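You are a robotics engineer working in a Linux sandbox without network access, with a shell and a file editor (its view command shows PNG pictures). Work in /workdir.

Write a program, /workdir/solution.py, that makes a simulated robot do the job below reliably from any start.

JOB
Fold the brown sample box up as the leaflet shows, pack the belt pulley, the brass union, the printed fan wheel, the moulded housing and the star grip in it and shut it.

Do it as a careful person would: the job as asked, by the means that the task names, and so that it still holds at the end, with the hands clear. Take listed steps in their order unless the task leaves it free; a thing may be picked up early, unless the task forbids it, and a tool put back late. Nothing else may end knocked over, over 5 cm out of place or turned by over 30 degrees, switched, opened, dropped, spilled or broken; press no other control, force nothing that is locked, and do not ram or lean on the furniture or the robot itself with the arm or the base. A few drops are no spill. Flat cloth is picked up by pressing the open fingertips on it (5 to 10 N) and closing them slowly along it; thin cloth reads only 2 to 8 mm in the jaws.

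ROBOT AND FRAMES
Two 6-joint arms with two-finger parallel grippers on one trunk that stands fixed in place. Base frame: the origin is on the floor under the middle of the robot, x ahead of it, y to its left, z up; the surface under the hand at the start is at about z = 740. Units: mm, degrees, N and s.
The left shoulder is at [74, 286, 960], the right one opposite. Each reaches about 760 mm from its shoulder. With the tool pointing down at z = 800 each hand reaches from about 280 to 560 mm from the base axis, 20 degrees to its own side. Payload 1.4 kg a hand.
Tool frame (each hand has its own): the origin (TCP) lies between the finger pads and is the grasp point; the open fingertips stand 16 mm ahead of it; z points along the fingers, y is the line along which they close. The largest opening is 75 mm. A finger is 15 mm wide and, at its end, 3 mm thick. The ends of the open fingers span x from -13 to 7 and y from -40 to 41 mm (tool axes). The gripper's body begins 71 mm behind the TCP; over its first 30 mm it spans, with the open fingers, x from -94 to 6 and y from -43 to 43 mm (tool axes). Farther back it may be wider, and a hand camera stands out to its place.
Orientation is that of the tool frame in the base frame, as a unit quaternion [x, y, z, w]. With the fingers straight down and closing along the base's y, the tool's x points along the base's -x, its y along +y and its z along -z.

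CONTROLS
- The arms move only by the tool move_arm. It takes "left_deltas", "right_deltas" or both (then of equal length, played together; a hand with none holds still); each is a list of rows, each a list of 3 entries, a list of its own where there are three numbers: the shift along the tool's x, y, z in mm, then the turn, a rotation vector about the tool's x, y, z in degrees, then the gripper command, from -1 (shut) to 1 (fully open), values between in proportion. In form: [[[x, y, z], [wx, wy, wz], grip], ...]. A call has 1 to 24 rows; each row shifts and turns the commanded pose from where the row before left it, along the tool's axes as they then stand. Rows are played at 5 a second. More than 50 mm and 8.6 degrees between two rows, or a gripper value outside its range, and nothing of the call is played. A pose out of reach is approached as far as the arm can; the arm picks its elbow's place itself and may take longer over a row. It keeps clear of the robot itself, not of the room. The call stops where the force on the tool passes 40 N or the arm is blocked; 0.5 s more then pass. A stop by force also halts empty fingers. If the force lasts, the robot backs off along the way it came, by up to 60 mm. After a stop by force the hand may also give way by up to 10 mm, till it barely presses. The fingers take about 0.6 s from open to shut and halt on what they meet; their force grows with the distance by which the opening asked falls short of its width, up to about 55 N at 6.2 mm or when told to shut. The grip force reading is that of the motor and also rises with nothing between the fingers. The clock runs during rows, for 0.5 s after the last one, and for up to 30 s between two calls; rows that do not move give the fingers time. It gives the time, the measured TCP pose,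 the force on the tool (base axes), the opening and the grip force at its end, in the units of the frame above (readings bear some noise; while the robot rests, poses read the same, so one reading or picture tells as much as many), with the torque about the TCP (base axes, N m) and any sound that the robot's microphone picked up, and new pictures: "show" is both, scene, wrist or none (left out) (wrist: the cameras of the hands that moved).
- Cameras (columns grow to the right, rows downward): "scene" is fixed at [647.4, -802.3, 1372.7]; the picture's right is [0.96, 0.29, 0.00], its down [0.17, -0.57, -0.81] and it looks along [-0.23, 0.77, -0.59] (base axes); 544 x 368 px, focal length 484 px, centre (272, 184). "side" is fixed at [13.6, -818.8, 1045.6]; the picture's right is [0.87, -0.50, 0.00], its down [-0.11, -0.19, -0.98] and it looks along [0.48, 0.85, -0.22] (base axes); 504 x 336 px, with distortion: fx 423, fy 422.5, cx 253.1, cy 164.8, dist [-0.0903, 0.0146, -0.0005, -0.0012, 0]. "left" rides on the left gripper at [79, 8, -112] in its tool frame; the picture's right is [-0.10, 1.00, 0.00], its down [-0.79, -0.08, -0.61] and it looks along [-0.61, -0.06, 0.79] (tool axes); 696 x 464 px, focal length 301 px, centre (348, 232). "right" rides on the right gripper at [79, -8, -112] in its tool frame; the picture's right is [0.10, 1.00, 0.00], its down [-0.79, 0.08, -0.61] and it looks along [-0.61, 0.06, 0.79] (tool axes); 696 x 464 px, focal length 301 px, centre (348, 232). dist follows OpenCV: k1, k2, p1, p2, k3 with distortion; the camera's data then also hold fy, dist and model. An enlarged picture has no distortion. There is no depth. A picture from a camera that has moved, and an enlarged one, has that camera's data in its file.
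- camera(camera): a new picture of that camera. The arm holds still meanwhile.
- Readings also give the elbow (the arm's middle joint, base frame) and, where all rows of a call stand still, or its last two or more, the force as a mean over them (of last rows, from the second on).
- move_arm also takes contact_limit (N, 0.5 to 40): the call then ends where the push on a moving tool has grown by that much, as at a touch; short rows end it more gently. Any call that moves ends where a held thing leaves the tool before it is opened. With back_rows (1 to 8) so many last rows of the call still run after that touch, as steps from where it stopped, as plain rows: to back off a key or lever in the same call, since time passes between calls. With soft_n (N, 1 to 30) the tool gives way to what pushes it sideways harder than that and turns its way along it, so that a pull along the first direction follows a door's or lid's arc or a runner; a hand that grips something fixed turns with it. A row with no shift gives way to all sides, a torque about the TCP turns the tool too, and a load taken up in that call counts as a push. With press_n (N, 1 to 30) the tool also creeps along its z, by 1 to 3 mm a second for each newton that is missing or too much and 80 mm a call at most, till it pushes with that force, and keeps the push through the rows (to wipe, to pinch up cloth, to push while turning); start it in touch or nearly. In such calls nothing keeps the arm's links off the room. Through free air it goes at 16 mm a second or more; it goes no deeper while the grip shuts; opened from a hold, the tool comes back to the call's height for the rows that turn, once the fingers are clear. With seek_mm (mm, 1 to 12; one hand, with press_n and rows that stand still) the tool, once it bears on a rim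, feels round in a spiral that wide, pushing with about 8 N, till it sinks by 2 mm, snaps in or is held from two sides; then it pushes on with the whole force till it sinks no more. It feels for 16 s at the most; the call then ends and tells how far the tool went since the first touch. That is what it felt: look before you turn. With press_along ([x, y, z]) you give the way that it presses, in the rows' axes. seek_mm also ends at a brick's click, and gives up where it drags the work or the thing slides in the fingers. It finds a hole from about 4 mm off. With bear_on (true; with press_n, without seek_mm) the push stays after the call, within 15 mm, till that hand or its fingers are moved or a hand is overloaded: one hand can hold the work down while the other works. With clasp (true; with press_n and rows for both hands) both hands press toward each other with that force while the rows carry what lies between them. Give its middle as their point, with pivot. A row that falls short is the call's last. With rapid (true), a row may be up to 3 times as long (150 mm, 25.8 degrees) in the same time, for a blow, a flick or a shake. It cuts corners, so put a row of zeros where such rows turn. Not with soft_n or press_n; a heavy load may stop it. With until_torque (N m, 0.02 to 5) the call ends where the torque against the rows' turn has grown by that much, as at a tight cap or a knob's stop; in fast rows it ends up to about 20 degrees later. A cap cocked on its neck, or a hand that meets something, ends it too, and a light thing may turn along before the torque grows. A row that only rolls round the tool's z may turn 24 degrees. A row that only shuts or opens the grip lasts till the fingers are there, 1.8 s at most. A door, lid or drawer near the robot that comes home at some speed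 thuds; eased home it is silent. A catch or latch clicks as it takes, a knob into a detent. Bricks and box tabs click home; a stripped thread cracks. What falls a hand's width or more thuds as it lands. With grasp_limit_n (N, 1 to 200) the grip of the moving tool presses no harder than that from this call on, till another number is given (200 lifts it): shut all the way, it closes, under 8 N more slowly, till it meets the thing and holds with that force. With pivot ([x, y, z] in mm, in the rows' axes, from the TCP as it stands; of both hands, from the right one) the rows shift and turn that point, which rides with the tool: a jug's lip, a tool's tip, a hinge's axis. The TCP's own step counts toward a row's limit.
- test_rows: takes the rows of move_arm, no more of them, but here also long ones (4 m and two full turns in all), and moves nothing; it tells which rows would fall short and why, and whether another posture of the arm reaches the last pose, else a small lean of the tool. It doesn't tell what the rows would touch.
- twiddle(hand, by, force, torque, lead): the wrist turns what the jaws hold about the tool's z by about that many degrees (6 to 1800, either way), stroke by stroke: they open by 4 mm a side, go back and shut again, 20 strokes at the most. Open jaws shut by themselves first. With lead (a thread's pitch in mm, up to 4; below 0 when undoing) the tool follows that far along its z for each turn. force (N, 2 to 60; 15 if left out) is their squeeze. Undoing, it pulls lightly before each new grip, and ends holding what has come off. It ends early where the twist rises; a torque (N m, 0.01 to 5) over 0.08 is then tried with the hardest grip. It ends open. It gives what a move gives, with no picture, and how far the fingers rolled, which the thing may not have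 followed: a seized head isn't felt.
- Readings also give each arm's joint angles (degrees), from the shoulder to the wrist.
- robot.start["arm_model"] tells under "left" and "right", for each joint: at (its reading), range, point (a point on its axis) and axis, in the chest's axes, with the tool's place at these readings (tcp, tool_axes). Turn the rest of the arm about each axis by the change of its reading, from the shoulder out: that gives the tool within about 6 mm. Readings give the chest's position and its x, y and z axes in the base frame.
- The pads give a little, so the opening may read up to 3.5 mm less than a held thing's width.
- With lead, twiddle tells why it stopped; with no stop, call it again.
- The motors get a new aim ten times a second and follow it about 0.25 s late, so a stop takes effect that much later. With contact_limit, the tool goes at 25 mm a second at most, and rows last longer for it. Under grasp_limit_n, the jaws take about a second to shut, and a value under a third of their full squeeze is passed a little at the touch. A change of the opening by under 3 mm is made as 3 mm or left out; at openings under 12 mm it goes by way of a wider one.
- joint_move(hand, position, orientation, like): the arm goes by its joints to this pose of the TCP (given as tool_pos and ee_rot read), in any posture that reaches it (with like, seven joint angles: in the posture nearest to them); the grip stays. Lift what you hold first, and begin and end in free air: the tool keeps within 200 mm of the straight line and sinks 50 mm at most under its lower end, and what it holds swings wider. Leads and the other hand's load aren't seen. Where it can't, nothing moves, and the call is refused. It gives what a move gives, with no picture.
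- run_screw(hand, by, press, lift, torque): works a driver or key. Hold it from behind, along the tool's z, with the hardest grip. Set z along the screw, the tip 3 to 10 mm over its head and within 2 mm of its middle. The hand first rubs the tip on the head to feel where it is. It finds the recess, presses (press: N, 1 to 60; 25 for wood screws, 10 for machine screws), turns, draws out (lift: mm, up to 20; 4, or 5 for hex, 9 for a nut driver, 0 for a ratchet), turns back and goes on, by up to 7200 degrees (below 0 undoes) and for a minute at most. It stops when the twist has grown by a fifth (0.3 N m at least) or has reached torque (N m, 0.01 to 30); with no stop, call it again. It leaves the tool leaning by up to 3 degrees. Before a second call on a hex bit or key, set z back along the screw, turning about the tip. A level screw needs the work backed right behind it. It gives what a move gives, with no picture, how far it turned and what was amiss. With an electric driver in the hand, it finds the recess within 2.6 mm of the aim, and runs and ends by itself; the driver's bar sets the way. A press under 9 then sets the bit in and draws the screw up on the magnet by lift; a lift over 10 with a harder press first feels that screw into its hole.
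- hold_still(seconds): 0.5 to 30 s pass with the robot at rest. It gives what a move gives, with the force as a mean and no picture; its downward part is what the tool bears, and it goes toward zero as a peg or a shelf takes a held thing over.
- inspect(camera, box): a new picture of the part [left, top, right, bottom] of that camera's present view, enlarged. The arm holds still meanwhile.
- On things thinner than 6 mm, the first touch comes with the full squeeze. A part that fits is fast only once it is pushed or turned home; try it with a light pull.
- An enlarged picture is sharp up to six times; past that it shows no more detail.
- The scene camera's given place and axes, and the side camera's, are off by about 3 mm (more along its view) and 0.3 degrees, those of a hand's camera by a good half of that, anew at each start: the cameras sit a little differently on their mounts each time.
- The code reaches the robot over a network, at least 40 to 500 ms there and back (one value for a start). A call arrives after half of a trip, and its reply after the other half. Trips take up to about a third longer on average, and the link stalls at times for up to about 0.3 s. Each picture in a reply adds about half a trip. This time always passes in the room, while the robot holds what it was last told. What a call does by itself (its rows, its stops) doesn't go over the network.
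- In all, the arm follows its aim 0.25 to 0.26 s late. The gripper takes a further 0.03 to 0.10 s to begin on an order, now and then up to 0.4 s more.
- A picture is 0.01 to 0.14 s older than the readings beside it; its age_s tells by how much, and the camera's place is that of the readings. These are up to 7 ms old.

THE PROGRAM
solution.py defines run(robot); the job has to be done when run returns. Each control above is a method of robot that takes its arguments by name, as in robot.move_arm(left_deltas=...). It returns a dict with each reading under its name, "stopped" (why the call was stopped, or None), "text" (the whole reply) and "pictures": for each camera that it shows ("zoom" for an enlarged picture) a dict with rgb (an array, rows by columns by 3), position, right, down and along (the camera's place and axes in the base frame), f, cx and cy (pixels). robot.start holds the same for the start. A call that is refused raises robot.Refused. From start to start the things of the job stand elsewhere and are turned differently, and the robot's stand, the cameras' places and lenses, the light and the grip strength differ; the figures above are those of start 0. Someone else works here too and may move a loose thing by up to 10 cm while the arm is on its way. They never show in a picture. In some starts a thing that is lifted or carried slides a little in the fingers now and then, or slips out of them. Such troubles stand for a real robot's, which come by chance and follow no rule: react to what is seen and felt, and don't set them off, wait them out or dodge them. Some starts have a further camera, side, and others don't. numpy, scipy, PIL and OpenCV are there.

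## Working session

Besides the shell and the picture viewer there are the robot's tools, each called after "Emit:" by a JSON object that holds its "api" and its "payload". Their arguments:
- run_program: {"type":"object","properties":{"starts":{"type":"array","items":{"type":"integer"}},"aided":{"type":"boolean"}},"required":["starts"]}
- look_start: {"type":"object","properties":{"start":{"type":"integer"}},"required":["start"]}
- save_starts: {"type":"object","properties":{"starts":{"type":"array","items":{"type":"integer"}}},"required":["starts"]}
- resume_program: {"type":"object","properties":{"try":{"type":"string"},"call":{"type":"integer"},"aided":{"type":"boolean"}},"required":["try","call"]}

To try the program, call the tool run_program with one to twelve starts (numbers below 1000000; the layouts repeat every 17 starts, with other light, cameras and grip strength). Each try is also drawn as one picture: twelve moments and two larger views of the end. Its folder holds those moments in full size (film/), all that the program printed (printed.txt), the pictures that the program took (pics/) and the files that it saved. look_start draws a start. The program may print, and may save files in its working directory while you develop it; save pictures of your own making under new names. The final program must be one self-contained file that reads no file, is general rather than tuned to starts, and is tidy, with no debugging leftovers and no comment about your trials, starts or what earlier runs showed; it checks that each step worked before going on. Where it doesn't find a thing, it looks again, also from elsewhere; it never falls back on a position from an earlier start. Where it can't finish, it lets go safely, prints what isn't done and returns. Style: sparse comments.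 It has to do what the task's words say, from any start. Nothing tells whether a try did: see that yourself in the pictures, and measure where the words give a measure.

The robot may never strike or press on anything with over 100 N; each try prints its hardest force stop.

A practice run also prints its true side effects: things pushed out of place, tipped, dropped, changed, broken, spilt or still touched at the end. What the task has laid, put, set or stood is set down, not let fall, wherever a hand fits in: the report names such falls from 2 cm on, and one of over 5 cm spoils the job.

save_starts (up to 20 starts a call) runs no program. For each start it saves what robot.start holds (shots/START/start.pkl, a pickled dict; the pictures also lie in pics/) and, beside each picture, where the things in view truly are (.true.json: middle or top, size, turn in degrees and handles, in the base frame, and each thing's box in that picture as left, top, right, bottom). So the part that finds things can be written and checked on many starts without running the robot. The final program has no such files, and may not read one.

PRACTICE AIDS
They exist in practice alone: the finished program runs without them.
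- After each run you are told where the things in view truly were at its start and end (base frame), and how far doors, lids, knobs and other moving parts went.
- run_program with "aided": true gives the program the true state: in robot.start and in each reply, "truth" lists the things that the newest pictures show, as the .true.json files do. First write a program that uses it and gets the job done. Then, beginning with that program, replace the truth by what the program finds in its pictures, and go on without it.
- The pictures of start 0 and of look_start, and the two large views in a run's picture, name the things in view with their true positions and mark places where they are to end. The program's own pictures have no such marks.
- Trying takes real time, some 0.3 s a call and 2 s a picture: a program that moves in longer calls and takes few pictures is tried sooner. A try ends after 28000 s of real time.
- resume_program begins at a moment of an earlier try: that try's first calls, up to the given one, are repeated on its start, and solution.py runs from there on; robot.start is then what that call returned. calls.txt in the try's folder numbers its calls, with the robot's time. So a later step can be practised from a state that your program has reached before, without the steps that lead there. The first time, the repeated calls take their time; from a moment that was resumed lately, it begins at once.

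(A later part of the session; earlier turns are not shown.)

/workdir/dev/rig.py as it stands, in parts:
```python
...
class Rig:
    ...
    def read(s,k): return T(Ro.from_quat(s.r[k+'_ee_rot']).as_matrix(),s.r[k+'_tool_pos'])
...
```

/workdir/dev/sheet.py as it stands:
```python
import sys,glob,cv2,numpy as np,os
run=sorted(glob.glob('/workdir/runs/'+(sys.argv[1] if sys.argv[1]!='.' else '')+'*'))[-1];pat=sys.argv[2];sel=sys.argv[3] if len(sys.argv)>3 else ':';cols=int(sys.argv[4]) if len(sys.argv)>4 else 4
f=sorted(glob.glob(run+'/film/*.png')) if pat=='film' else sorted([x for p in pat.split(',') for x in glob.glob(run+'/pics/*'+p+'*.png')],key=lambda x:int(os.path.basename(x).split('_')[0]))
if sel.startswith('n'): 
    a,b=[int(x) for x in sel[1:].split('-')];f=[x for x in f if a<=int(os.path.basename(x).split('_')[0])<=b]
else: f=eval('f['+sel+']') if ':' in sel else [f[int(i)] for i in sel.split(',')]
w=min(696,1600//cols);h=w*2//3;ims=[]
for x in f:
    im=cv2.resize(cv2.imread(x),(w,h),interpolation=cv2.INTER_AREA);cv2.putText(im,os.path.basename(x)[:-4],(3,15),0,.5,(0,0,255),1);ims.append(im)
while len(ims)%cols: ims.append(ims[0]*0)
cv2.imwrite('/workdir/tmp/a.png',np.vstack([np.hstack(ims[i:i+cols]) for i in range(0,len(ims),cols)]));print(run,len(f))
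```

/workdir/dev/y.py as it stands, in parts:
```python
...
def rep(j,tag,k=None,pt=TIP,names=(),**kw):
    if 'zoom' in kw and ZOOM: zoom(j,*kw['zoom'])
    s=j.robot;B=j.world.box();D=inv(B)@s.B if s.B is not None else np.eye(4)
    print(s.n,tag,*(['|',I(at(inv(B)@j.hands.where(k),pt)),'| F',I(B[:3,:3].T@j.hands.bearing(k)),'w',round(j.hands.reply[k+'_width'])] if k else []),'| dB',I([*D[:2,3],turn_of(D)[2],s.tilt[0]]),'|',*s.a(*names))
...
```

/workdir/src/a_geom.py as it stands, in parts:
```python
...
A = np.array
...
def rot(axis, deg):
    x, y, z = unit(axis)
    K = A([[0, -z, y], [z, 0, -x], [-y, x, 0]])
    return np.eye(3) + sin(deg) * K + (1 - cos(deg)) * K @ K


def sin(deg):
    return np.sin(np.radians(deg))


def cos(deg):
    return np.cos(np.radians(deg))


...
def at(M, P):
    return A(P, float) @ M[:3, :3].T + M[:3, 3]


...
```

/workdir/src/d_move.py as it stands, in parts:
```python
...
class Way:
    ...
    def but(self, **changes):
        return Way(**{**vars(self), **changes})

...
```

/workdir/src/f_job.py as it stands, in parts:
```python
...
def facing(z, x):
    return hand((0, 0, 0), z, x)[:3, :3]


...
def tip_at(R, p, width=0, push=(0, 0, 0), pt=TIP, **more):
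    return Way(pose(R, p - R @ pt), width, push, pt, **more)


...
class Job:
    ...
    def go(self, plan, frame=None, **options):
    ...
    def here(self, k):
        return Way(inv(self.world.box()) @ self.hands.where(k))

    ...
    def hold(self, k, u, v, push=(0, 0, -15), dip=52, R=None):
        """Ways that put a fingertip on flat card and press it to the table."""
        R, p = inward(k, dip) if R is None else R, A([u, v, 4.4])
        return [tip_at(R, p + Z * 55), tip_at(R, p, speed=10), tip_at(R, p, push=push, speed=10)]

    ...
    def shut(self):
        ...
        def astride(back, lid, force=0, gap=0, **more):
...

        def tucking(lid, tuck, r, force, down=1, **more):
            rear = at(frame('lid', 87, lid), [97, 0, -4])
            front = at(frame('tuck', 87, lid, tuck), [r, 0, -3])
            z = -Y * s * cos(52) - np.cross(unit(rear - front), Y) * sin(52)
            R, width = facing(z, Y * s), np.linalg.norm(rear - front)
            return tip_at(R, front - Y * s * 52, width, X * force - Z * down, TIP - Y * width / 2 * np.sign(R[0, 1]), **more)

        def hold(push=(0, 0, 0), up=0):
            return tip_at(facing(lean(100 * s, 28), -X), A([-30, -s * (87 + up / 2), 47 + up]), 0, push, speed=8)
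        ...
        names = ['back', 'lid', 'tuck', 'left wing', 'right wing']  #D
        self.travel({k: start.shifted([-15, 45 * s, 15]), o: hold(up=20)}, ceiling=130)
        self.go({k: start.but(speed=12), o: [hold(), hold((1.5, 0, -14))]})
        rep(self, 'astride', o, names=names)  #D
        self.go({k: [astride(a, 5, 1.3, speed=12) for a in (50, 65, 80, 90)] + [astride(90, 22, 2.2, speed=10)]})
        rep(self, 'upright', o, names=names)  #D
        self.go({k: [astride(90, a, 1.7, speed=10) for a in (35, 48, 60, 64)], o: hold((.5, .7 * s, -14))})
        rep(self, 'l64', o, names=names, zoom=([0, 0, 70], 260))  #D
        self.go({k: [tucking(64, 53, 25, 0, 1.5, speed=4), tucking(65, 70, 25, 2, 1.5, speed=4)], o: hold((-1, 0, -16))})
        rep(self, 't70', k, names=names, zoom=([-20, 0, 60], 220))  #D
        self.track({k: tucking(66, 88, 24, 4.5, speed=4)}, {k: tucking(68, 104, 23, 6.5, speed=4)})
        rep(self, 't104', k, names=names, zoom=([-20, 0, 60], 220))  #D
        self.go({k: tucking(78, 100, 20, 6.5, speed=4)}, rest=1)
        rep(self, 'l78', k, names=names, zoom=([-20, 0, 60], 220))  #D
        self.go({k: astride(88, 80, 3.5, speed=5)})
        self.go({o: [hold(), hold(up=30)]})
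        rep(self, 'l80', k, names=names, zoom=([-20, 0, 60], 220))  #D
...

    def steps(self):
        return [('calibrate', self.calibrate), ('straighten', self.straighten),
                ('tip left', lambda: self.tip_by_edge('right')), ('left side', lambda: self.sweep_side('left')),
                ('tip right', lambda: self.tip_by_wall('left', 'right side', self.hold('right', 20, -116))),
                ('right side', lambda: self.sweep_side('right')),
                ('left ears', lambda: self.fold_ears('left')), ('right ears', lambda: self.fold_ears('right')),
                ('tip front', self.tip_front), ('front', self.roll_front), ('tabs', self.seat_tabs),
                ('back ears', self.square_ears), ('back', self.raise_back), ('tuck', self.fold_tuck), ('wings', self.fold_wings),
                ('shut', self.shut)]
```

View /workdir/tmp/a.png

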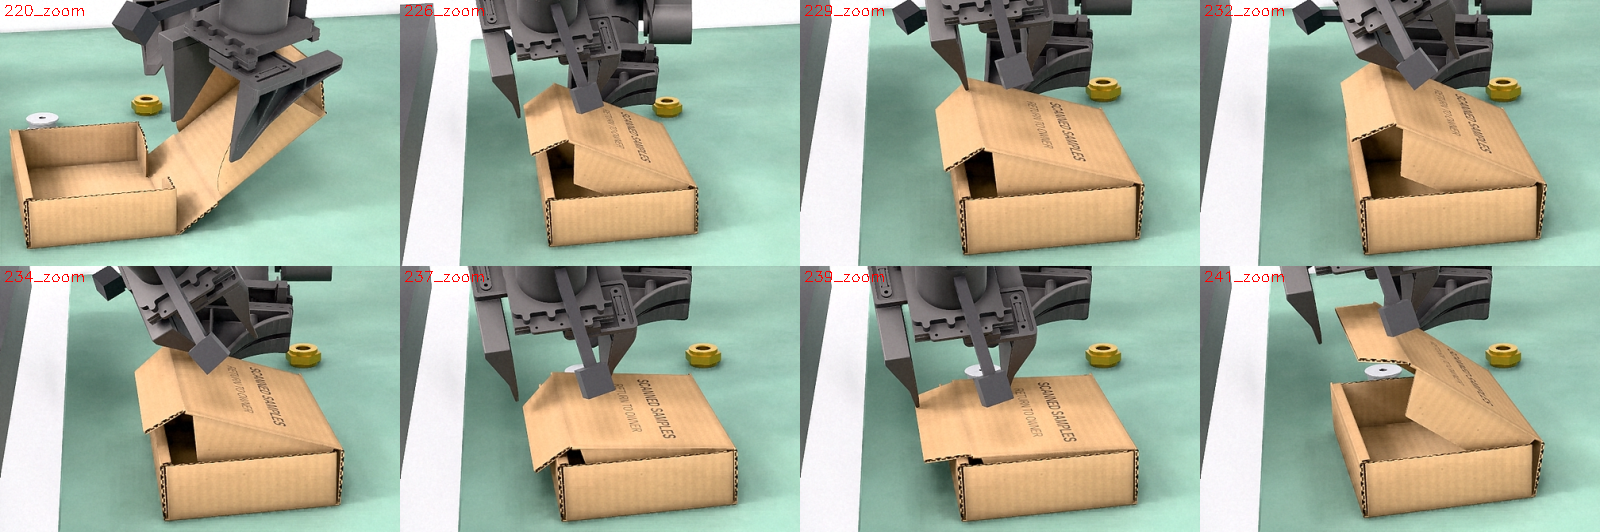

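```bash
cd /workdir && python3 - <<'E'
s=open('src/f_job.py').read()
a=s.index("        def tucking(lid, tuck, r, force");b=s.index("        def hold(push=(0, 0, 0), up=0):")
s=s[:a]+'''        def shoehorn(u, z, roll, forth, down, **more):
            """The front pad's lower corner at u, z, while the rear finger bears on the lid."""
            R = facing(-Y * s * cos(52) - rot(Y, -roll) @ Z * sin(52), Y * s)
            return tip_at(R, A([u, -52 * s, z]), 75, (forth, 0, -down), A([4, -37.5 * np.sign(R[0, 1]), 15]), torque=Y * .07 * down, **more)

'''+s[b:]
a=s.index("        self.go({k: [tucking(64, 53");b=s.index("    def steps(self):")
s=s[:a]+'''        pt = shoehorn(0, 0, 0, 0, 0).pt  #D
        self.go({k: [shoehorn(-84, 72, 18, 0, 2, speed=5), shoehorn(-72, 62, 18, 2, 2.4, speed=4)], o: hold((-1, 0, -16))}, rest=1)
        rep(self, 'met', k, pt, names=names, zoom=([-20, 0, 60], 220))  #D
        self.go({k: shoehorn(-57, 52, 18, 4.3, 2.8, speed=4)}, rest=1)
        rep(self, 'in', k, pt, names=names, zoom=([-20, 0, 60], 220))  #D
        self.go({k: shoehorn(-57, 51, 9, 4.5, 5, speed=4)}, rest=1)
        rep(self, 'r9', k, pt, names=names, zoom=([-20, 0, 60], 220))  #D
        self.go({k: shoehorn(-61, 51, 2, 2, 7, speed=4)}, rest=1)
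        rep(self, 'r2', k, pt, names=names, zoom=([-20, 0, 60], 220))  #D
        self.go({k: [shoehorn(-68, 53, 2, 0, 3, speed=5), shoehorn(-72, 70, 2, 0, 0, speed=5)], o: [hold(), hold(up=30)]})
        rep(self, 'off', k, pt, names=names, zoom=([-20, 0, 60], 220))  #D
        self.go({k: [astride(88, 90, gap=20, speed=10), astride(88, 90, speed=5), astride(88, 90, 10, speed=5)]}, rest=2)
        rep(self, 'down', k, names=names, zoom=([-20, 0, 60], 220))  #D
        self.go({k: [astride(88, 90, speed=6), astride(88, 90, gap=10, speed=5), astride(88, 90, gap=60)]})
        rep(self, 'free', k, names=names, zoom=([-20, 0, 60], 220))  #D
        self.robot.hold_still(seconds=20)  #D
        rep(self, 'later', k, names=names, zoom=([-20, 0, 60], 220))  #D

'''+s[b:]
open('src/f_job.py','w').write(s)
E
dev/b && SKIP="calibrate,straighten,right side,left ears,right ears,tip front,wings" python3 dev/fake.py 13 5; dev/b "from=041_start13:shut" FEED=False
```

```text
layout 13 sim time 473
layout 5 sim time 475
resume 041_start13 call 170
```

Emit:
{"api": "resume_program", "payload": {"try": "041_start13", "call": 170, "aided": true}}

```text
start 13: the program ran to its end; ended at 516 s after 23 calls; force stops 0; side effects: return box lid is still touched; return box flap is still touched; picture: runs/044_start13/film.png
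truly, at the start (base frame, mm): brown sample box middle [404.0, -59.0, 741.0], turned -89.0 degrees; belt pulley middle [320.0, 217.0, 748.0], turned -58.0 degrees; brown sample box inside top [406.0, -59.0, 743.0], turned -89.0 degrees; brass union middle [452.0, 261.0, 749.0], turned -21.0 degrees; printed fan wheel middle [285.0, -249.0, 749.0], turned -98.0 degrees; moulded housing middle [430.0, -262.0, 748.0], turned 105.0 degrees; star grip middle [356.0, -331.0, 749.0], turned -88.0 degrees; brown sample box right front ear middle [313.0, -175.0, 741.0], turned to -0.0 degrees (shut 90.0, open 0.0); brown sample box right side middle [407.0, -173.0, 741.0], turned to 0.0 degrees (shut 90.0, open 0.0); brown sample box left front ear middle [307.0, 53.0, 741.0], turned to -0.0 degrees (shut 90.0, open 0.0); brown sample box front wall middle [312.0, -61.0, 741.0], turned to -0.0 degrees (shut 90.0, open 0.0); brown sample box wall top middle [286.0, -62.0, 741.0], turned to -0.0 degrees (shut 90.0, open 0.0); brown sample box inner wall middle [261.0, -62.0, 741.0], turned to 0.0 degrees (shut 90.0, open 0.0); brown sample box right back ear middle [498.0, -170.0, 741.0], turned to 0.0 degrees (shut 90.0, open 0.0); brown sample box left side middle [401.0, 55.0, 741.0], turned to 0.0 degrees (shut 90.0, open 0.0); brown sample box back wall middle [496.0, -56.0, 741.0], turned to -0.0 degrees (shut 90.0, open 0.0)
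truly, at the end (base frame, mm): brown sample box middle [269.0, 5.0, 741.0], turned -85.0 degrees; belt pulley middle [320.0, 217.0, 748.0], turned -58.0 degrees; brown sample box inside top [271.0, 5.0, 743.0], turned -85.0 degrees; brass union middle [452.0, 261.0, 749.0], turned -21.0 degrees; printed fan wheel middle [285.0, -249.0, 749.0], turned -98.0 degrees; moulded housing middle [430.0, -262.0, 748.0], turned 105.0 degrees; star grip middle [356.0, -331.0, 749.0], turned -88.0 degrees; brown sample box left lid wing middle [313.0, 93.0, 841.0], turned to 101.3 degrees (shut 90.0, open 0.0); brown sample box lid middle [337.0, 11.0, 843.0], turned to 43.4 degrees (shut 90.0, open 0.0); brown sample box lid flap middle [300.0, 8.0, 909.0], turned to 56.3 degrees (shut 90.0, open 0.0); brown sample box left back ear middle [329.0, 76.0, 763.0], turned to 89.0 degrees (shut 90.0, open 0.0); brown sample box left side middle [261.0, 95.0, 764.0], turned to 91.6 degrees (shut 90.0, open 0.0); brown sample box back wall middle [347.0, 12.0, 762.0], turned to 64.8 degrees (shut 90.0, open 0.0); brown sample box wall top middle [203.0, -1.0, 787.0], turned to 84.1 degrees (shut 90.0, open 0.0); brown sample box right lid wing middle [328.0, -75.0, 841.0], turned to 96.0 degrees (shut 90.0, open 0.0); brown sample box inner wall middle [207.0, -1.0, 765.0], turned to 94.9 degrees (shut 90.0, open 0.0)
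truly, parts that move: brown sample box right front ear turns from 90 (shut) to 0 (open) degrees: -0 at the start, -0 to 89.6 on the way, 89.6 at the end; brown sample box right side turns from 90 (shut) to 0 (open) degrees: 0 at the start, 0 to 89.9 on the way, 89.9 at the end; brown sample box left front ear turns from 90 (shut) to 0 (open) degrees: -0 at the start, -0 to -0 on the way, -0 at the end; brown sample box front wall turns from 90 (shut) to 0 (open) degrees: -0 at the start, -0 to 89.4 on the way, 89.4 at the end; brown sample box wall top turns from 90 (shut) to 0 (open) degrees: -0 at the start, -0 to 84.1 on the way, 84.1 at the end; brown sample box inner wall turns from 90 (shut) to 0 (open) degrees: 0 at the start, 0 to 95 on the way, 94.9 at the end; brown sample box right back ear turns from 90 (shut) to 0 (open) degrees: 0 at the start, 0 to 90.1 on the way, 90.1 at the end; brown sample box left side turns from 90 (shut) to 0 (open) degrees: 0 at the start, 0 to 91.7 on the way, 91.6 at the end
```

```bash
cd /workdir && dev/lg | cut -c1-200; python3 dev/sheet.py . zoom -8: 4
```

```text
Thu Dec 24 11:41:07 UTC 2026
== runs/044_start13
# shut 170 448
  look 171 right [113  10] [0.1 0.5 0. ]
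173 astride | -31 89 49 | F -0 -1 -14 w 0 | dB 6 -5 -0 0 | 36.2 1.5 53.0 (96.2) 96.1
174 upright | -31 88 49 | F 0 -1 -15 w 0 | dB 5 -5 -0 0 | (36.2) 21.6 53.0 96.2 96.1
176 l64 | -31 87 48 | F -0 0 -15 w 0 | dB 5 -5 -1 0 | (36.2) 66.0 52.6 96.2 (96.1)
178 met | -62 53 61 | F 1 2 -2 w 75 | dB 5 -5 -1 0 | 86.3 65.0 55.0 96.2 (96.1)
180 in | -43 52 57 | F 6 2 -5 w 75 | dB 5 -5 -0 0 | 81.5 63.6 78.3 96.2 (96.1)
182 r9 | -27 51 62 | F 6 3 -9 w 75 | dB 5 -5 -0 0 | 77.1 60.7 94.4 96.2 (96.1)
184 r2 | -23 53 68 | F 5 6 -16 w 75 | dB 6 -4 -0 0 | 74.2 59.9 98.6 96.2 (96.1)
186 off | -47 62 77 | F -3 -3 -0 w 75 | dB -18 6 2 0 | 77.1 51.8 96.6 96.2 (96.1)
189 down | -38 67 78 | F 1 3 -19 w 75 | dB -42 5 6 0 | 72.7 60.1 95.2 100.1 (96.1)
191 free | -55 50 110 | F 1 1 3 w 75 | dB -75 -4 4 0 | 65.5 43.4 56.3 101.4 96.0
193 later | -55 50 110 | F 1 1 3 w 75 | dB -75 -4 4 0 | 64.8 43.4 56.3 101.3 96.0
/workdir/runs/044_start13 8
```

View /workdir/tmp/a.png

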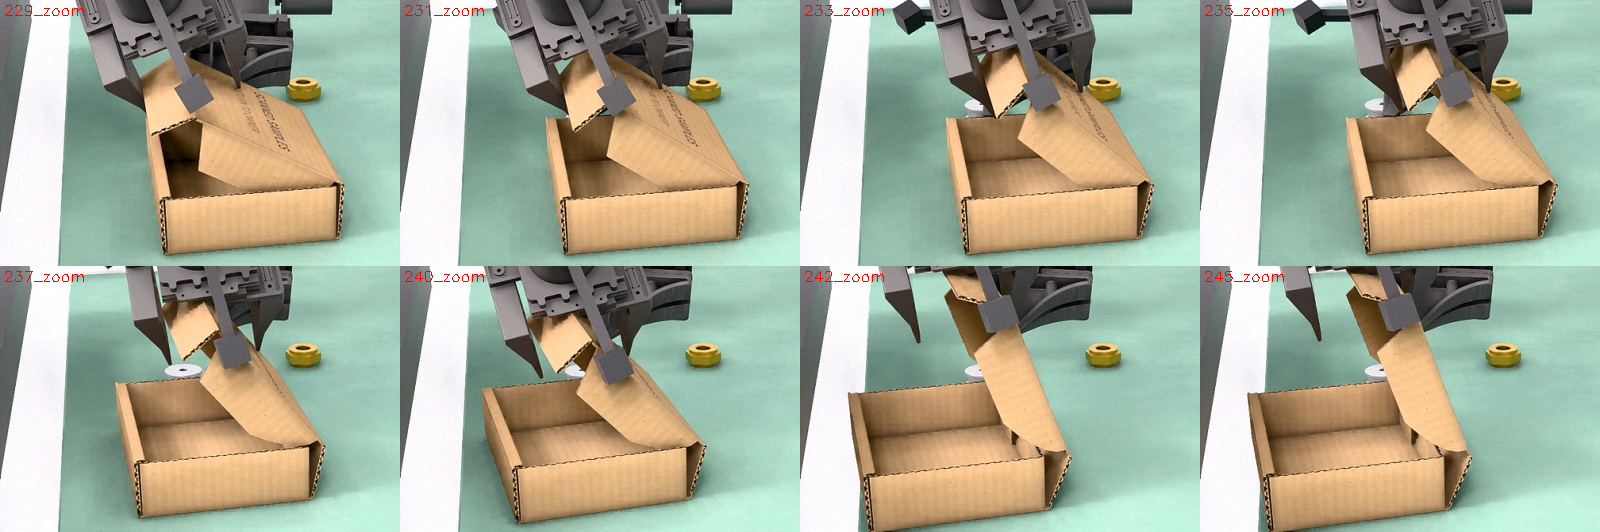

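```bash
cd /workdir && python3 - <<'E'
s=open('src/f_job.py').read()
a=s.index("        self.go({k: [shoehorn(-84, 72");b=s.index("        self.go({k: [astride(88, 90, gap=20")
s=s[:a]+'''        self.go({k: [shoehorn(-84, 77, 12, 0, 2, speed=5), shoehorn(-68, 69, 12, .2, 3, speed=4)], o: hold((0, 0, -16))}, rest=1)
        rep(self, 'met', k, pt, names=names, zoom=([-20, 0, 60], 220))  #D
        self.go({k: shoehorn(-54, 61, 12, .5, 4, speed=4)}, rest=1)
        rep(self, 'in', k, pt, names=names, zoom=([-20, 0, 60], 220))  #D
        self.go({k: shoehorn(-54, 52, 9, .5, 5, speed=4)}, rest=1)
        rep(self, 'r9', k, pt, names=names, zoom=([-20, 0, 60], 220))  #D
        self.go({k: shoehorn(-61, 51, 2, 0, 7, speed=4)}, rest=1)
        rep(self, 'r2', k, pt, names=names, zoom=([-20, 0, 60], 220))  #D
        self.go({k: [shoehorn(-68, 53, 2, 0, 3, speed=5), shoehorn(-72, 70, 2, 0, 0, speed=5)]})
        self.go({o: [hold(), hold(up=30)]})
        rep(self, 'off', k, pt, names=names, zoom=([-20, 0, 60], 220))  #D
'''+s[b:]
open('src/f_job.py','w').write(s)
E
dev/b "from=041_start13:shut" FEED=False
```

```text
resume 041_start13 call 170
```

Emit:
{"api": "resume_program", "payload": {"try": "041_start13", "call": 170, "aided": true}}

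```text
start 13: the program ran to its end; ended at 517 s after 24 calls; force stops 0; side effects: return box lid is still touched; picture: runs/045_start13/film.png
truly, at the start (base frame, mm): brown sample box middle [404.0, -59.0, 741.0], turned -89.0 degrees; belt pulley middle [320.0, 217.0, 748.0], turned -58.0 degrees; brown sample box inside top [406.0, -59.0, 743.0], turned -89.0 degrees; brass union middle [452.0, 261.0, 749.0], turned -21.0 degrees; printed fan wheel middle [285.0, -249.0, 749.0], turned -98.0 degrees; moulded housing middle [430.0, -262.0, 748.0], turned 105.0 degrees; star grip middle [356.0, -331.0, 749.0], turned -88.0 degrees; brown sample box right front ear middle [313.0, -175.0, 741.0], turned to -0.0 degrees (shut 90.0, open 0.0); brown sample box right side middle [407.0, -173.0, 741.0], turned to 0.0 degrees (shut 90.0, open 0.0); brown sample box left front ear middle [307.0, 53.0, 741.0], turned to -0.0 degrees (shut 90.0, open 0.0); brown sample box front wall middle [312.0, -61.0, 741.0], turned to -0.0 degrees (shut 90.0, open 0.0); brown sample box wall top middle [286.0, -62.0, 741.0], turned to -0.0 degrees (shut 90.0, open 0.0); brown sample box inner wall middle [261.0, -62.0, 741.0], turned to 0.0 degrees (shut 90.0, open 0.0); brown sample box right back ear middle [498.0, -170.0, 741.0], turned to 0.0 degrees (shut 90.0, open 0.0); brown sample box left side middle [401.0, 55.0, 741.0], turned to 0.0 degrees (shut 90.0, open 0.0); brown sample box back wall middle [496.0, -56.0, 741.0], turned to -0.0 degrees (shut 90.0, open 0.0)
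truly, at the end (base frame, mm): brown sample box middle [321.0, 0.0, 741.0], turned -78.0 degrees; belt pulley middle [320.0, 217.0, 748.0], turned -58.0 degrees; brown sample box inside top [323.0, 1.0, 743.0], turned -78.0 degrees; brass union middle [452.0, 261.0, 749.0], turned -21.0 degrees; printed fan wheel middle [285.0, -249.0, 749.0], turned -98.0 degrees; moulded housing middle [430.0, -262.0, 748.0], turned 105.0 degrees; star grip middle [356.0, -331.0, 749.0], turned -88.0 degrees; brown sample box left lid wing middle [328.0, 89.0, 822.0], turned to 96.1 degrees (shut 90.0, open 0.0); brown sample box lid flap middle [299.0, -4.0, 875.0], turned to 59.6 degrees (shut 90.0, open 0.0); brown sample box left side middle [303.0, 89.0, 764.0], turned to 91.4 degrees (shut 90.0, open 0.0); brown sample box lid middle [359.0, 8.0, 832.0], turned to 59.6 degrees (shut 90.0, open 0.0); brown sample box left back ear middle [372.0, 78.0, 763.0], turned to 89.9 degrees (shut 90.0, open 0.0); brown sample box wall top middle [256.0, -13.0, 787.0], turned to 84.1 degrees (shut 90.0, open 0.0); brown sample box inner wall middle [260.0, -12.0, 765.0], turned to 95.0 degrees (shut 90.0, open 0.0); brown sample box front wall middle [253.0, -13.0, 764.0], turned to 89.4 degrees (shut 90.0, open 0.0); brown sample box back wall middle [395.0, 15.0, 763.0], turned to 73.2 degrees (shut 90.0, open 0.0)
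truly, parts that move: brown sample box right front ear turns from 90 (shut) to 0 (open) degrees: -0 at the start, -0 to 89.6 on the way, 89.6 at the end; brown sample box right side turns from 90 (shut) to 0 (open) degrees: 0 at the start, 0 to 89.9 on the way, 89.9 at the end; brown sample box left front ear turns from 90 (shut) to 0 (open) degrees: -0 at the start, -0 to -0 on the way, -0 at the end; brown sample box front wall turns from 90 (shut) to 0 (open) degrees: -0 at the start, -0 to 89.4 on the way, 89.4 at the end; brown sample box wall top turns from 90 (shut) to 0 (open) degrees: -0 at the start, -0 to 84.1 on the way, 84.1 at the end; brown sample box inner wall turns from 90 (shut) to 0 (open) degrees: 0 at the start, 0 to 95 on the way, 95 at the end; brown sample box right back ear turns from 90 (shut) to 0 (open) degrees: 0 at the start, 0 to 90.1 on the way, 90.1 at the end; brown sample box left side turns from 90 (shut) to 0 (open) degrees: 0 at the start, 0 to 91.5 on the way, 91.4 at the end
```

```bash
cd /workdir && dev/lg | cut -c1-200; python3 dev/sheet.py . zoom -8: 4
```

```text
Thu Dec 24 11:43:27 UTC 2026
== runs/045_start13
# shut 170 448
  look 171 right [113  10] [0.2 0.5 0. ]
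173 astride | -32 89 49 | F 6 0 -17 w 0 | dB 6 -5 -0 0 | 36.2 1.5 53.0 (96.2) 96.1
174 upright | -32 88 49 | F 1 -0 -16 w 0 | dB 5 -5 -0 0 | (36.2) 22.5 53.0 96.2 96.1
176 l64 | -32 87 49 | F -0 0 -15 w 0 | dB 5 -5 -0 0 | (36.2) 67.6 52.6 96.2 (96.1)
178 met | -73 52 69 | F 5 4 -6 w 75 | dB 5 -5 -0 0 | (36.2) 71.7 53.2 96.2 (96.1)
180 in | -57 55 66 | F 5 3 -9 w 75 | dB 6 -5 -0 0 | 83.4 68.5 83.8 96.2 (96.1)
182 r9 | -43 58 58 | F 1 2 -7 w 75 | dB 6 -5 -0 0 | 83.9 70.5 110.5 96.2 (96.1)
184 r2 | -44 60 60 | F 3 3 -11 w 75 | dB 6 -5 -0 0 | 84.9 75.2 116.2 96.2 (96.1)
187 off | -62 60 72 | F -1 -0 0 w 75 | dB 6 -5 -0 0 | 86.1 71.9 82.9 96.2 (96.1)
190 down | -55 58 57 | F 0 1 -13 w 75 | dB -7 -8 4 0 | (86.1) 83.9 45.8 96.2 (96.1)
192 free | -54 52 111 | F 1 -1 3 w 75 | dB -22 -9 10 0 | 74.2 59.7 59.6 96.2 (96.1)
194 later | -54 52 111 | F 1 -1 3 w 75 | dB -23 -10 11 0 | 73.2 59.6 59.6 96.1 (96.1)
/workdir/runs/045_start13 8
```

View /workdir/tmp/a.png

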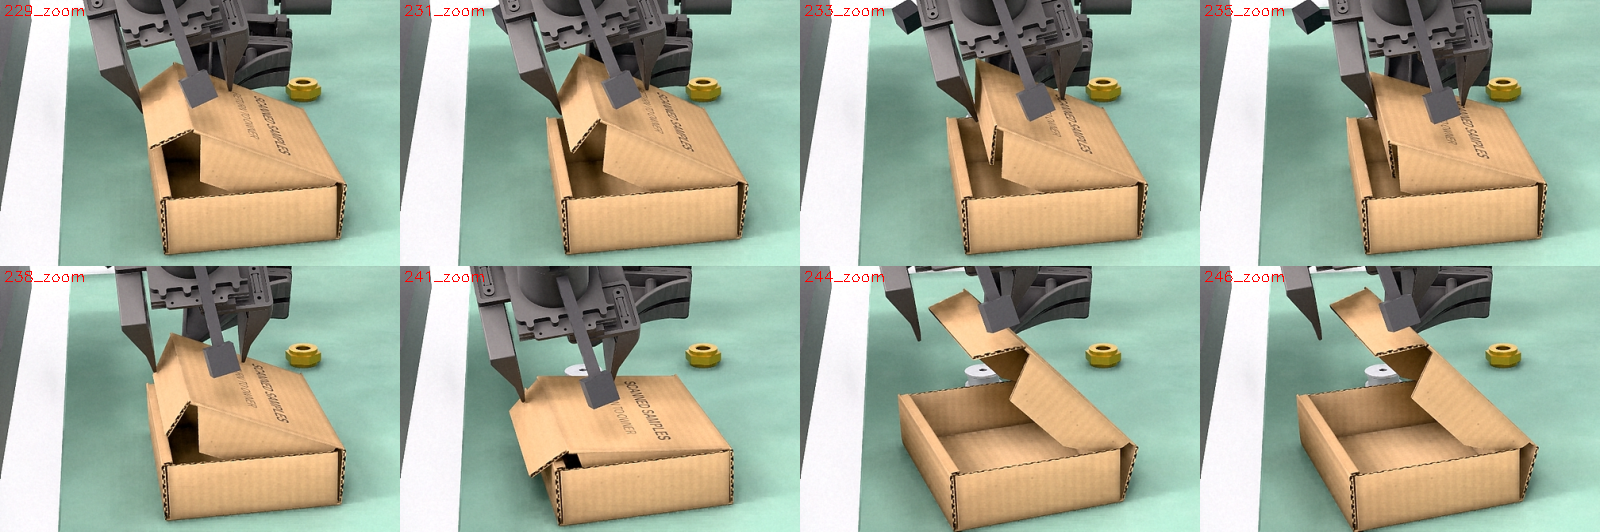

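```bash
cd /workdir && python3 - <<'E'
s=open('src/f_job.py').read()
a=s.index("        def shoehorn(");b=s.index("        def hold(push=(0, 0, 0), up=0):")
s=s[:a]+'''        def shoehorn(u, z, roll, width, back, down):
            """The front pad's lower corner at u, z, while the rear finger bears on the lid."""
            R = facing(-Y * s * cos(52) - rot(Y, -roll) @ Z * sin(52), Y * s)
            corner = A([4, -width / 2 * np.sign(R[0, 1]), 15])
            return tip_at(R, A([u, -52 * s, z]), width, (back, 0, -down), corner, torque=Y * down * width / 1000, speed=4)

'''+s[b:]
a=s.index("        pt = shoehorn(0, 0");b=s.index("        self.robot.hold_still(seconds=20)")
s=s[:a]+'''        self.go({k: [shoehorn(-84, 77, 12, 75, 0, 2), shoehorn(-68, 69, 12, 75, .2, 3)], o: hold((0, 0, -16))})
        for a in ((-54, 61, 12, 75, .5, 4), (-56, 57, 10, 55, -.5, 5), (-60, 53, 4, 40, -1, 6), (-66, 52, -4, 30, -.5, 10)):
            self.go({k: shoehorn(*a)}, rest=1)
            rep(self, I(a), k, shoehorn(*a).pt, names=names, zoom=([-20, 0, 60], 220))  #D
        self.go({k: [shoehorn(-66, 53, -4, 30, 0, 0), shoehorn(-66, 66, -4, 30, 0, 0), shoehorn(-66, 110, -4, 30, 0, 0).but(speed=30)]})
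        self.go({o: [hold(), hold(up=30)]})
        rep(self, 'free', k, names=names, zoom=([-20, 0, 60], 220))  #D
'''+s[b:]
open('src/f_job.py','w').write(s)
E
dev/b "from=041_start13:shut" FEED=False
```

```text
resume 041_start13 call 170
```

Emit:
{"api": "resume_program", "payload": {"try": "041_start13", "call": 170, "aided": true}}

```text
start 13: the program ran to its end; ended at 474 s after 10 calls; force stops 0; side effects: return box lid is still touched; return box flap is still touched; return box left side is still touched; picture: runs/046_start13/film.png
truly, at the start (base frame, mm): brown sample box middle [404.0, -59.0, 741.0], turned -89.0 degrees; belt pulley middle [320.0, 217.0, 748.0], turned -58.0 degrees; brown sample box inside top [406.0, -59.0, 743.0], turned -89.0 degrees; brass union middle [452.0, 261.0, 749.0], turned -21.0 degrees; printed fan wheel middle [285.0, -249.0, 749.0], turned -98.0 degrees; moulded housing middle [430.0, -262.0, 748.0], turned 105.0 degrees; star grip middle [356.0, -331.0, 749.0], turned -88.0 degrees; brown sample box right front ear middle [313.0, -175.0, 741.0], turned to -0.0 degrees (shut 90.0, open 0.0); brown sample box right side middle [407.0, -173.0, 741.0], turned to 0.0 degrees (shut 90.0, open 0.0); brown sample box left front ear middle [307.0, 53.0, 741.0], turned to -0.0 degrees (shut 90.0, open 0.0); brown sample box front wall middle [312.0, -61.0, 741.0], turned to -0.0 degrees (shut 90.0, open 0.0); brown sample box wall top middle [286.0, -62.0, 741.0], turned to -0.0 degrees (shut 90.0, open 0.0); brown sample box inner wall middle [261.0, -62.0, 741.0], turned to 0.0 degrees (shut 90.0, open 0.0); brown sample box right back ear middle [498.0, -170.0, 741.0], turned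 to 0.0 degrees (shut 90.0, open 0.0); brown sample box left side middle [401.0, 55.0, 741.0], turned to 0.0 degrees (shut 90.0, open 0.0); brown sample box back wall middle [496.0, -56.0, 741.0], turned to -0.0 degrees (shut 90.0, open 0.0)
truly, at the end (base frame, mm): brown sample box middle [367.0, 3.0, 741.0], turned -92.0 degrees; belt pulley middle [320.0, 217.0, 748.0], turned -58.0 degrees; brown sample box inside top [368.0, 3.0, 743.0], turned -92.0 degrees; brass union middle [452.0, 261.0, 749.0], turned -21.0 degrees; printed fan wheel middle [285.0, -249.0, 749.0], turned -98.0 degrees; moulded housing middle [430.0, -262.0, 748.0], turned 105.0 degrees; star grip middle [356.0, -331.0, 749.0], turned -88.0 degrees; brown sample box left lid wing middle [372.0, 86.0, 790.0], turned to 103.7 degrees (shut 90.0, open 0.0); brown sample box lid flap middle [306.0, 5.0, 808.0], turned to 73.9 degrees (shut 90.0, open 0.0); brown sample box left side middle [369.0, 94.0, 764.0], turned to 91.5 degrees (shut 90.0, open 0.0); brown sample box wall top middle [301.0, 5.0, 787.0], turned to 84.1 degrees (shut 90.0, open 0.0); brown sample box lid middle [377.0, 3.0, 805.0], turned to 77.2 degrees (shut 90.0, open 0.0); brown sample box inner wall middle [305.0, 5.0, 765.0], turned to 94.9 degrees (shut 90.0, open 0.0); brown sample box front wall middle [297.0, 5.0, 764.0], turned to 89.4 degrees (shut 90.0, open 0.0); brown sample box left back ear middle [435.0, 66.0, 763.0], turned to 89.5 degrees (shut 90.0, open 0.0); brown sample box right front ear middle [299.0, -58.0, 764.0], turned to 89.6 degrees (shut 90.0, open 0.0)
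truly, parts that move: brown sample box right front ear turns from 90 (shut) to 0 (open) degrees: -0 at the start, -0 to 89.6 on the way, 89.6 at the end; brown sample box right side turns from 90 (shut) to 0 (open) degrees: 0 at the start, 0 to 89.9 on the way, 89.9 at the end; brown sample box left front ear turns from 90 (shut) to 0 (open) degrees: -0 at the start, -0 to -0 on the way, -0 at the end; brown sample box front wall turns from 90 (shut) to 0 (open) degrees: -0 at the start, -0 to 89.4 on the way, 89.4 at the end; brown sample box wall top turns from 90 (shut) to 0 (open) degrees: -0 at the start, -0 to 84.1 on the way, 84.1 at the end; brown sample box inner wall turns from 90 (shut) to 0 (open) degrees: 0 at the start, 0 to 95 on the way, 94.9 at the end; brown sample box right back ear turns from 90 (shut) to 0 (open) degrees: 0 at the start, 0 to 90.1 on the way, 90.1 at the end; brown sample box left side turns from 90 (shut) to 0 (open) degrees: 0 at the start, 0 to 91.5 on the way, 91.5 at the end
```

```bash
cd /workdir && dev/lg | cut -c1-200; python3 dev/sheet.py . zoom -6: 3
```

```text
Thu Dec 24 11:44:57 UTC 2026
== runs/046_start13
# shut 170 448
  look 171 right [113  10] [0.2 0.5 0. ]
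173 astride | -32 88 49 | F 2 -1 -16 w 0 | dB 5 -5 -0 0 | 36.2 1.5 53.0 (96.2) 96.1
174 upright | -31 88 49 | F 2 -0 -16 w 0 | dB 5 -5 -1 0 | (36.2) 21.8 53.0 96.2 96.1
176 l64 | -31 87 49 | F -1 -0 -14 w 0 | dB 4 -5 -1 0 | (36.2) 66.3 52.6 96.2 (96.1)
179 -54 61 12 75 0 4 | -59 54 68 | F 6 4 -9 w 75 | dB 5 -5 -1 0 | 83.4 68.7 82.5 96.2 (96.1)
STOP 180 stopped in row 4 (right hand): the held thing left the tool; the commanded pose is now the measured one
Traceback (most recent call last):
  File "solution.py", line 1153, in run
    marks[n]=pickle.dumps(snapshot(j));print('#',n,spy.n,round(spy.t));f()
                                                                       ~^^
  File "solution.py", line 1058, in shut
    self.go({k: shoehorn(*a)}, rest=1)
    ~~~~~~~^^^^^^^^^^^^^^^^^^^^^^^^^^^
  File "solution.py", line 619, in go
    raise Failed('the arm was stopped')
<run_path>.Failed: the arm was stopped

/workdir/runs/046_start13 3
```

View /workdir/tmp/a.png

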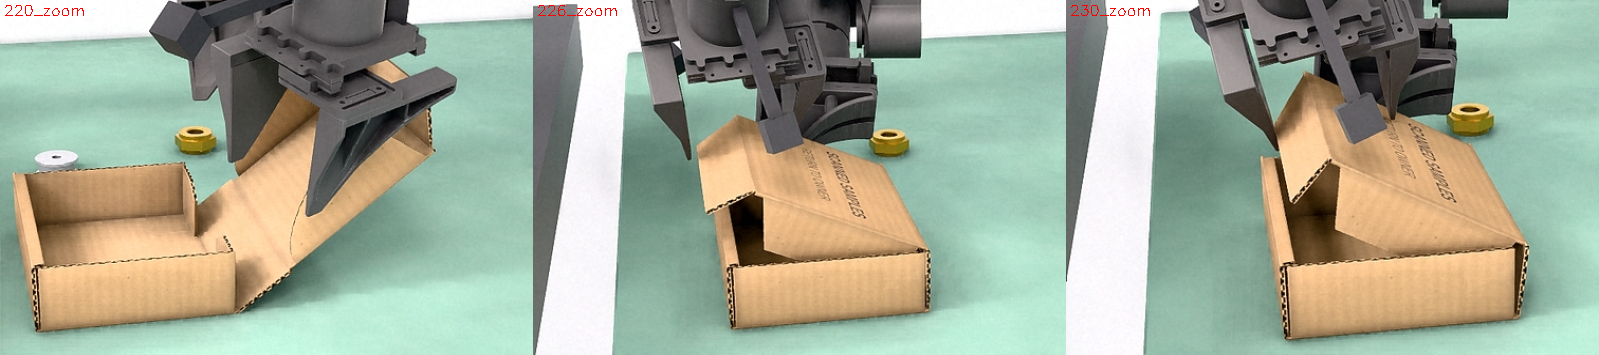

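```bash
cd /workdir && grep -h -E "^(SHORT|STOP)" runs/*/log.txt | cut -c1-260 | sed -E 's/^(SHORT|STOP) [0-9]+ /\1 /' | sed -E 's/[0-9]+(\.[0-9]+)?/N/g' | sort | uniq -c | sort -rn | head -20; tail -3 runs/046_start13/calls.txt | cut -c1-400
```

```text
      6 STOP stopped in row N (right hand): the force on the tool passed its limit at N N (the readings are from after the stop); the commanded pose is now the m
      6 SHORT left hand out of reach, approached as far as the arm can: row N (row N: joint N at its end (N is at the shoulder); short by N mm and N degrees)
      5 STOP stopped in row N (right hand): the force on the tool passed its limit at N N (the readings are from after the stop); the commanded pose is now the me
      4 SHORT left hand out of reach, approached as far as the arm can: row N (row N: the arm would meet the robot's body; short by N mm and N degrees)
      4 SHORT left hand out of reach, approached as far as the arm can: row N (row N: the arm would meet the other arm; short by N mm and N degrees)
      3 STOP stopped in row N (left hand): the force on the tool passed its limit at N N (the readings are from after the stop); the commanded pose is now the me
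      3 SHORT right hand out of reach, approached as far as the arm can: row N (row N: the arm would meet the robot's body; short by N mm and N degrees)
      2 STOP stopped in row N (right hand): the held thing left the tool; the commanded pose is now the measured one
      2 STOP short the robot's body; short by N mm and N degrees)
      1 STOP stopped in row N (right hand): the force on the tool passed its limit at N N (the readings are from after the stop); the commanded pose is now the measured one
      1 STOP stopped in row N (right hand): the arm was blocked; the commanded pose is now the measured one
      1 STOP stopped in row N (right hand): the arm was blocked (hand on something outside); the commanded pose is now the measured one
      1 STOP stopped in row N (left hand): the arm was blocked (arm near the robot's body); the commanded pose is now the measured one
      1 STOP stopped in row N (left hand): the arm was blocked (arm near the other arm); the commanded pose is now the measured one
      1 SHORT right hand out of reach, approached as far as the arm can: row N (row N: the arm would meet the other arm; short by N mm and N degrees)
178 472.1 s move_arm
179 472.3 s inspect
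180 474.2 s move_arm
```

```bash
cd /workdir && python3 - <<'E'
s=open('src/f_job.py').read()
a=s.index("        def shoehorn(");b=s.index("        def hold(push=(0, 0, 0), up=0):")
s=s[:a]+'''        def shoehorn(u, z, roll, back, down):
            """The front pad's lower corner at u, z, while the rear finger bears on the lid."""
            R = facing(-Y * s * cos(52) - rot(Y, -roll) @ Z * sin(52), Y * s)
            corner = A([4, -37.5 * np.sign(R[0, 1]), 15])
            return tip_at(R, A([u, -52 * s, z]), 75, (back, 0, -down), corner, torque=Y * .075 * down, speed=4)

'''+s[b:]
a=s.index("        self.go({k: [shoehorn(-84, 77");b=s.index("        self.robot.hold_still(seconds=20)")
s=s[:a]+'''        self.go({k: [shoehorn(-84, 77, 12, 0, 2), shoehorn(-68, 69, 12, .2, 3)], o: hold((0, 0, -16))})
        trim = 0
        for u, z, roll, back, down in ((-56, 61, 12, .6, 4), (-53, 56, 10, 0, 5.5), (-53, 52, 6, -1, 7.5), (-55, 51, 3, -1.5, 10), (-58, 51, 0, -1.5, 13)):
            way = shoehorn(u, z, roll, back + trim, down)
            self.go({k: way}, rest=1)
            trim += np.clip(.1 * (u - at(self.here(k).M, way.pt)[0]), -1.2, .6)
            rep(self, f'{u} {z} {trim:.1f}', k, way.pt, names=names, zoom=([-20, 0, 60], 220))  #D
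        self.go({k: [shoehorn(-64, 53, 0, 0, 0), shoehorn(-66, 66, 0, 0, 0), shoehorn(-66, 110, 0, 0, 0).but(speed=30)]})
        self.go({o: [hold(), hold(up=30)]})
        rep(self, 'free', k, names=names, zoom=([-20, 0, 60], 220))  #D
'''+s[b:]
open('src/f_job.py','w').write(s)
E
dev/b "from=041_start13:shut" FEED=False
```

```text
resume 041_start13 call 170
```

Emit:
{"api": "resume_program", "payload": {"try": "041_start13", "call": 170, "aided": true}}

```text
start 13: the program ran to its end; ended at 515 s after 23 calls; force stops 0; side effects: return box lid is still touched; picture: runs/047_start13/film.png
truly, at the start (base frame, mm): brown sample box middle [404.0, -59.0, 741.0], turned -89.0 degrees; belt pulley middle [320.0, 217.0, 748.0], turned -58.0 degrees; brown sample box inside top [406.0, -59.0, 743.0], turned -89.0 degrees; brass union middle [452.0, 261.0, 749.0], turned -21.0 degrees; printed fan wheel middle [285.0, -249.0, 749.0], turned -98.0 degrees; moulded housing middle [430.0, -262.0, 748.0], turned 105.0 degrees; star grip middle [356.0, -331.0, 749.0], turned -88.0 degrees; brown sample box right front ear middle [313.0, -175.0, 741.0], turned to -0.0 degrees (shut 90.0, open 0.0); brown sample box right side middle [407.0, -173.0, 741.0], turned to 0.0 degrees (shut 90.0, open 0.0); brown sample box left front ear middle [307.0, 53.0, 741.0], turned to -0.0 degrees (shut 90.0, open 0.0); brown sample box front wall middle [312.0, -61.0, 741.0], turned to -0.0 degrees (shut 90.0, open 0.0); brown sample box wall top middle [286.0, -62.0, 741.0], turned to -0.0 degrees (shut 90.0, open 0.0); brown sample box inner wall middle [261.0, -62.0, 741.0], turned to 0.0 degrees (shut 90.0, open 0.0); brown sample box right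 back ear middle [498.0, -170.0, 741.0], turned to 0.0 degrees (shut 90.0, open 0.0); brown sample box left side middle [401.0, 55.0, 741.0], turned to 0.0 degrees (shut 90.0, open 0.0); brown sample box back wall middle [496.0, -56.0, 741.0], turned to -0.0 degrees (shut 90.0, open 0.0)
truly, at the end (base frame, mm): brown sample box middle [346.0, 8.0, 741.0], turned -87.0 degrees; belt pulley middle [320.0, 217.0, 748.0], turned -58.0 degrees; brown sample box inside top [348.0, 8.0, 743.0], turned -87.0 degrees; brass union middle [452.0, 261.0, 749.0], turned -21.0 degrees; printed fan wheel middle [285.0, -249.0, 749.0], turned -98.0 degrees; moulded housing middle [430.0, -262.0, 748.0], turned 105.0 degrees; star grip middle [356.0, -331.0, 749.0], turned -88.0 degrees; brown sample box lid flap middle [320.0, 7.0, 870.0], turned to 64.9 degrees (shut 90.0, open 0.0); brown sample box left lid wing middle [365.0, 94.0, 821.0], turned to 97.7 degrees (shut 90.0, open 0.0); brown sample box left side middle [342.0, 99.0, 764.0], turned to 91.5 degrees (shut 90.0, open 0.0); brown sample box lid middle [382.0, 10.0, 831.0], turned to 59.8 degrees (shut 90.0, open 0.0); brown sample box wall top middle [280.0, 5.0, 787.0], turned to 84.1 degrees (shut 90.0, open 0.0); brown sample box left back ear middle [409.0, 76.0, 763.0], turned to 89.4 degrees (shut 90.0, open 0.0); brown sample box inner wall middle [284.0, 5.0, 765.0], turned to 94.9 degrees (shut 90.0, open 0.0); brown sample box front wall middle [277.0, 5.0, 764.0], turned to 89.4 degrees (shut 90.0, open 0.0); brown sample box back wall middle [421.0, 11.0, 763.0], turned to 74.7 degrees (shut 90.0, open 0.0)
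truly, parts that move: brown sample box right front ear turns from 90 (shut) to 0 (open) degrees: -0 at the start, -0 to 89.6 on the way, 89.6 at the end; brown sample box right side turns from 90 (shut) to 0 (open) degrees: 0 at the start, 0 to 89.9 on the way, 89.9 at the end; brown sample box left front ear turns from 90 (shut) to 0 (open) degrees: -0 at the start, -0 to -0 on the way, -0 at the end; brown sample box front wall turns from 90 (shut) to 0 (open) degrees: -0 at the start, -0 to 89.4 on the way, 89.4 at the end; brown sample box wall top turns from 90 (shut) to 0 (open) degrees: -0 at the start, -0 to 84.1 on the way, 84.1 at the end; brown sample box inner wall turns from 90 (shut) to 0 (open) degrees: 0 at the start, 0 to 95 on the way, 94.9 at the end; brown sample box right back ear turns from 90 (shut) to 0 (open) degrees: 0 at the start, 0 to 90.1 on the way, 90.1 at the end; brown sample box left side turns from 90 (shut) to 0 (open) degrees: 0 at the start, 0 to 91.5 on the way, 91.5 at the end
```

```bash
cd /workdir && dev/lg | cut -c1-200; python3 dev/sheet.py . zoom -8: 4
```

```text
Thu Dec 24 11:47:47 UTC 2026
== runs/047_start13
# shut 170 448
  look 171 right [113  10] [0.2 0.5 0. ]
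173 astride | -31 88 48 | F 2 -1 -18 w 0 | dB 5 -4 -0 0 | 36.2 1.5 53.0 (96.2) 96.1
174 upright | -31 88 49 | F 2 -0 -16 w 0 | dB 5 -5 -0 0 | (36.2) 22.0 53.0 96.2 96.1
176 l64 | -31 87 49 | F 1 -0 -16 w 0 | dB 5 -5 -1 0 | (36.2) 66.1 52.6 96.2 (96.1)
179 -56 61 0.6 | -69 52 70 | F 10 6 -14 w 75 | dB 6 -4 -0 0 | (36.2) 70.4 60.1 96.2 (96.1)
181 -53 56 -0.2 | -45 57 60 | F 2 1 -8 w 75 | dB 6 -4 -0 0 | 83.7 69.5 105.6 96.2 (96.1)
183 -53 52 -0.6 | -49 58 54 | F 3 2 -12 w 75 | dB 6 -4 -0 0 | 86.0 80.4 110.4 97.8 (96.1)
185 -55 51 -1.2 | -49 58 58 | F 2 2 -13 w 75 | dB 6 -4 -0 0 | 85.6 79.4 110.5 97.8 (96.1)
187 -58 51 -2.0 | -50 59 63 | F 1 3 -21 w 75 | dB 6 -4 -0 0 | 85.4 77.9 110.5 97.8 (96.1)
191 free | -21 61 111 | F -0 1 1 w 75 | dB 3 -3 1 0 | 75.6 60.0 65.0 97.7 (96.1)
193 later | -21 61 111 | F -0 1 1 w 75 | dB 2 -3 1 0 | 74.7 59.8 64.9 97.7 (96.1)
/workdir/runs/047_start13 8
```

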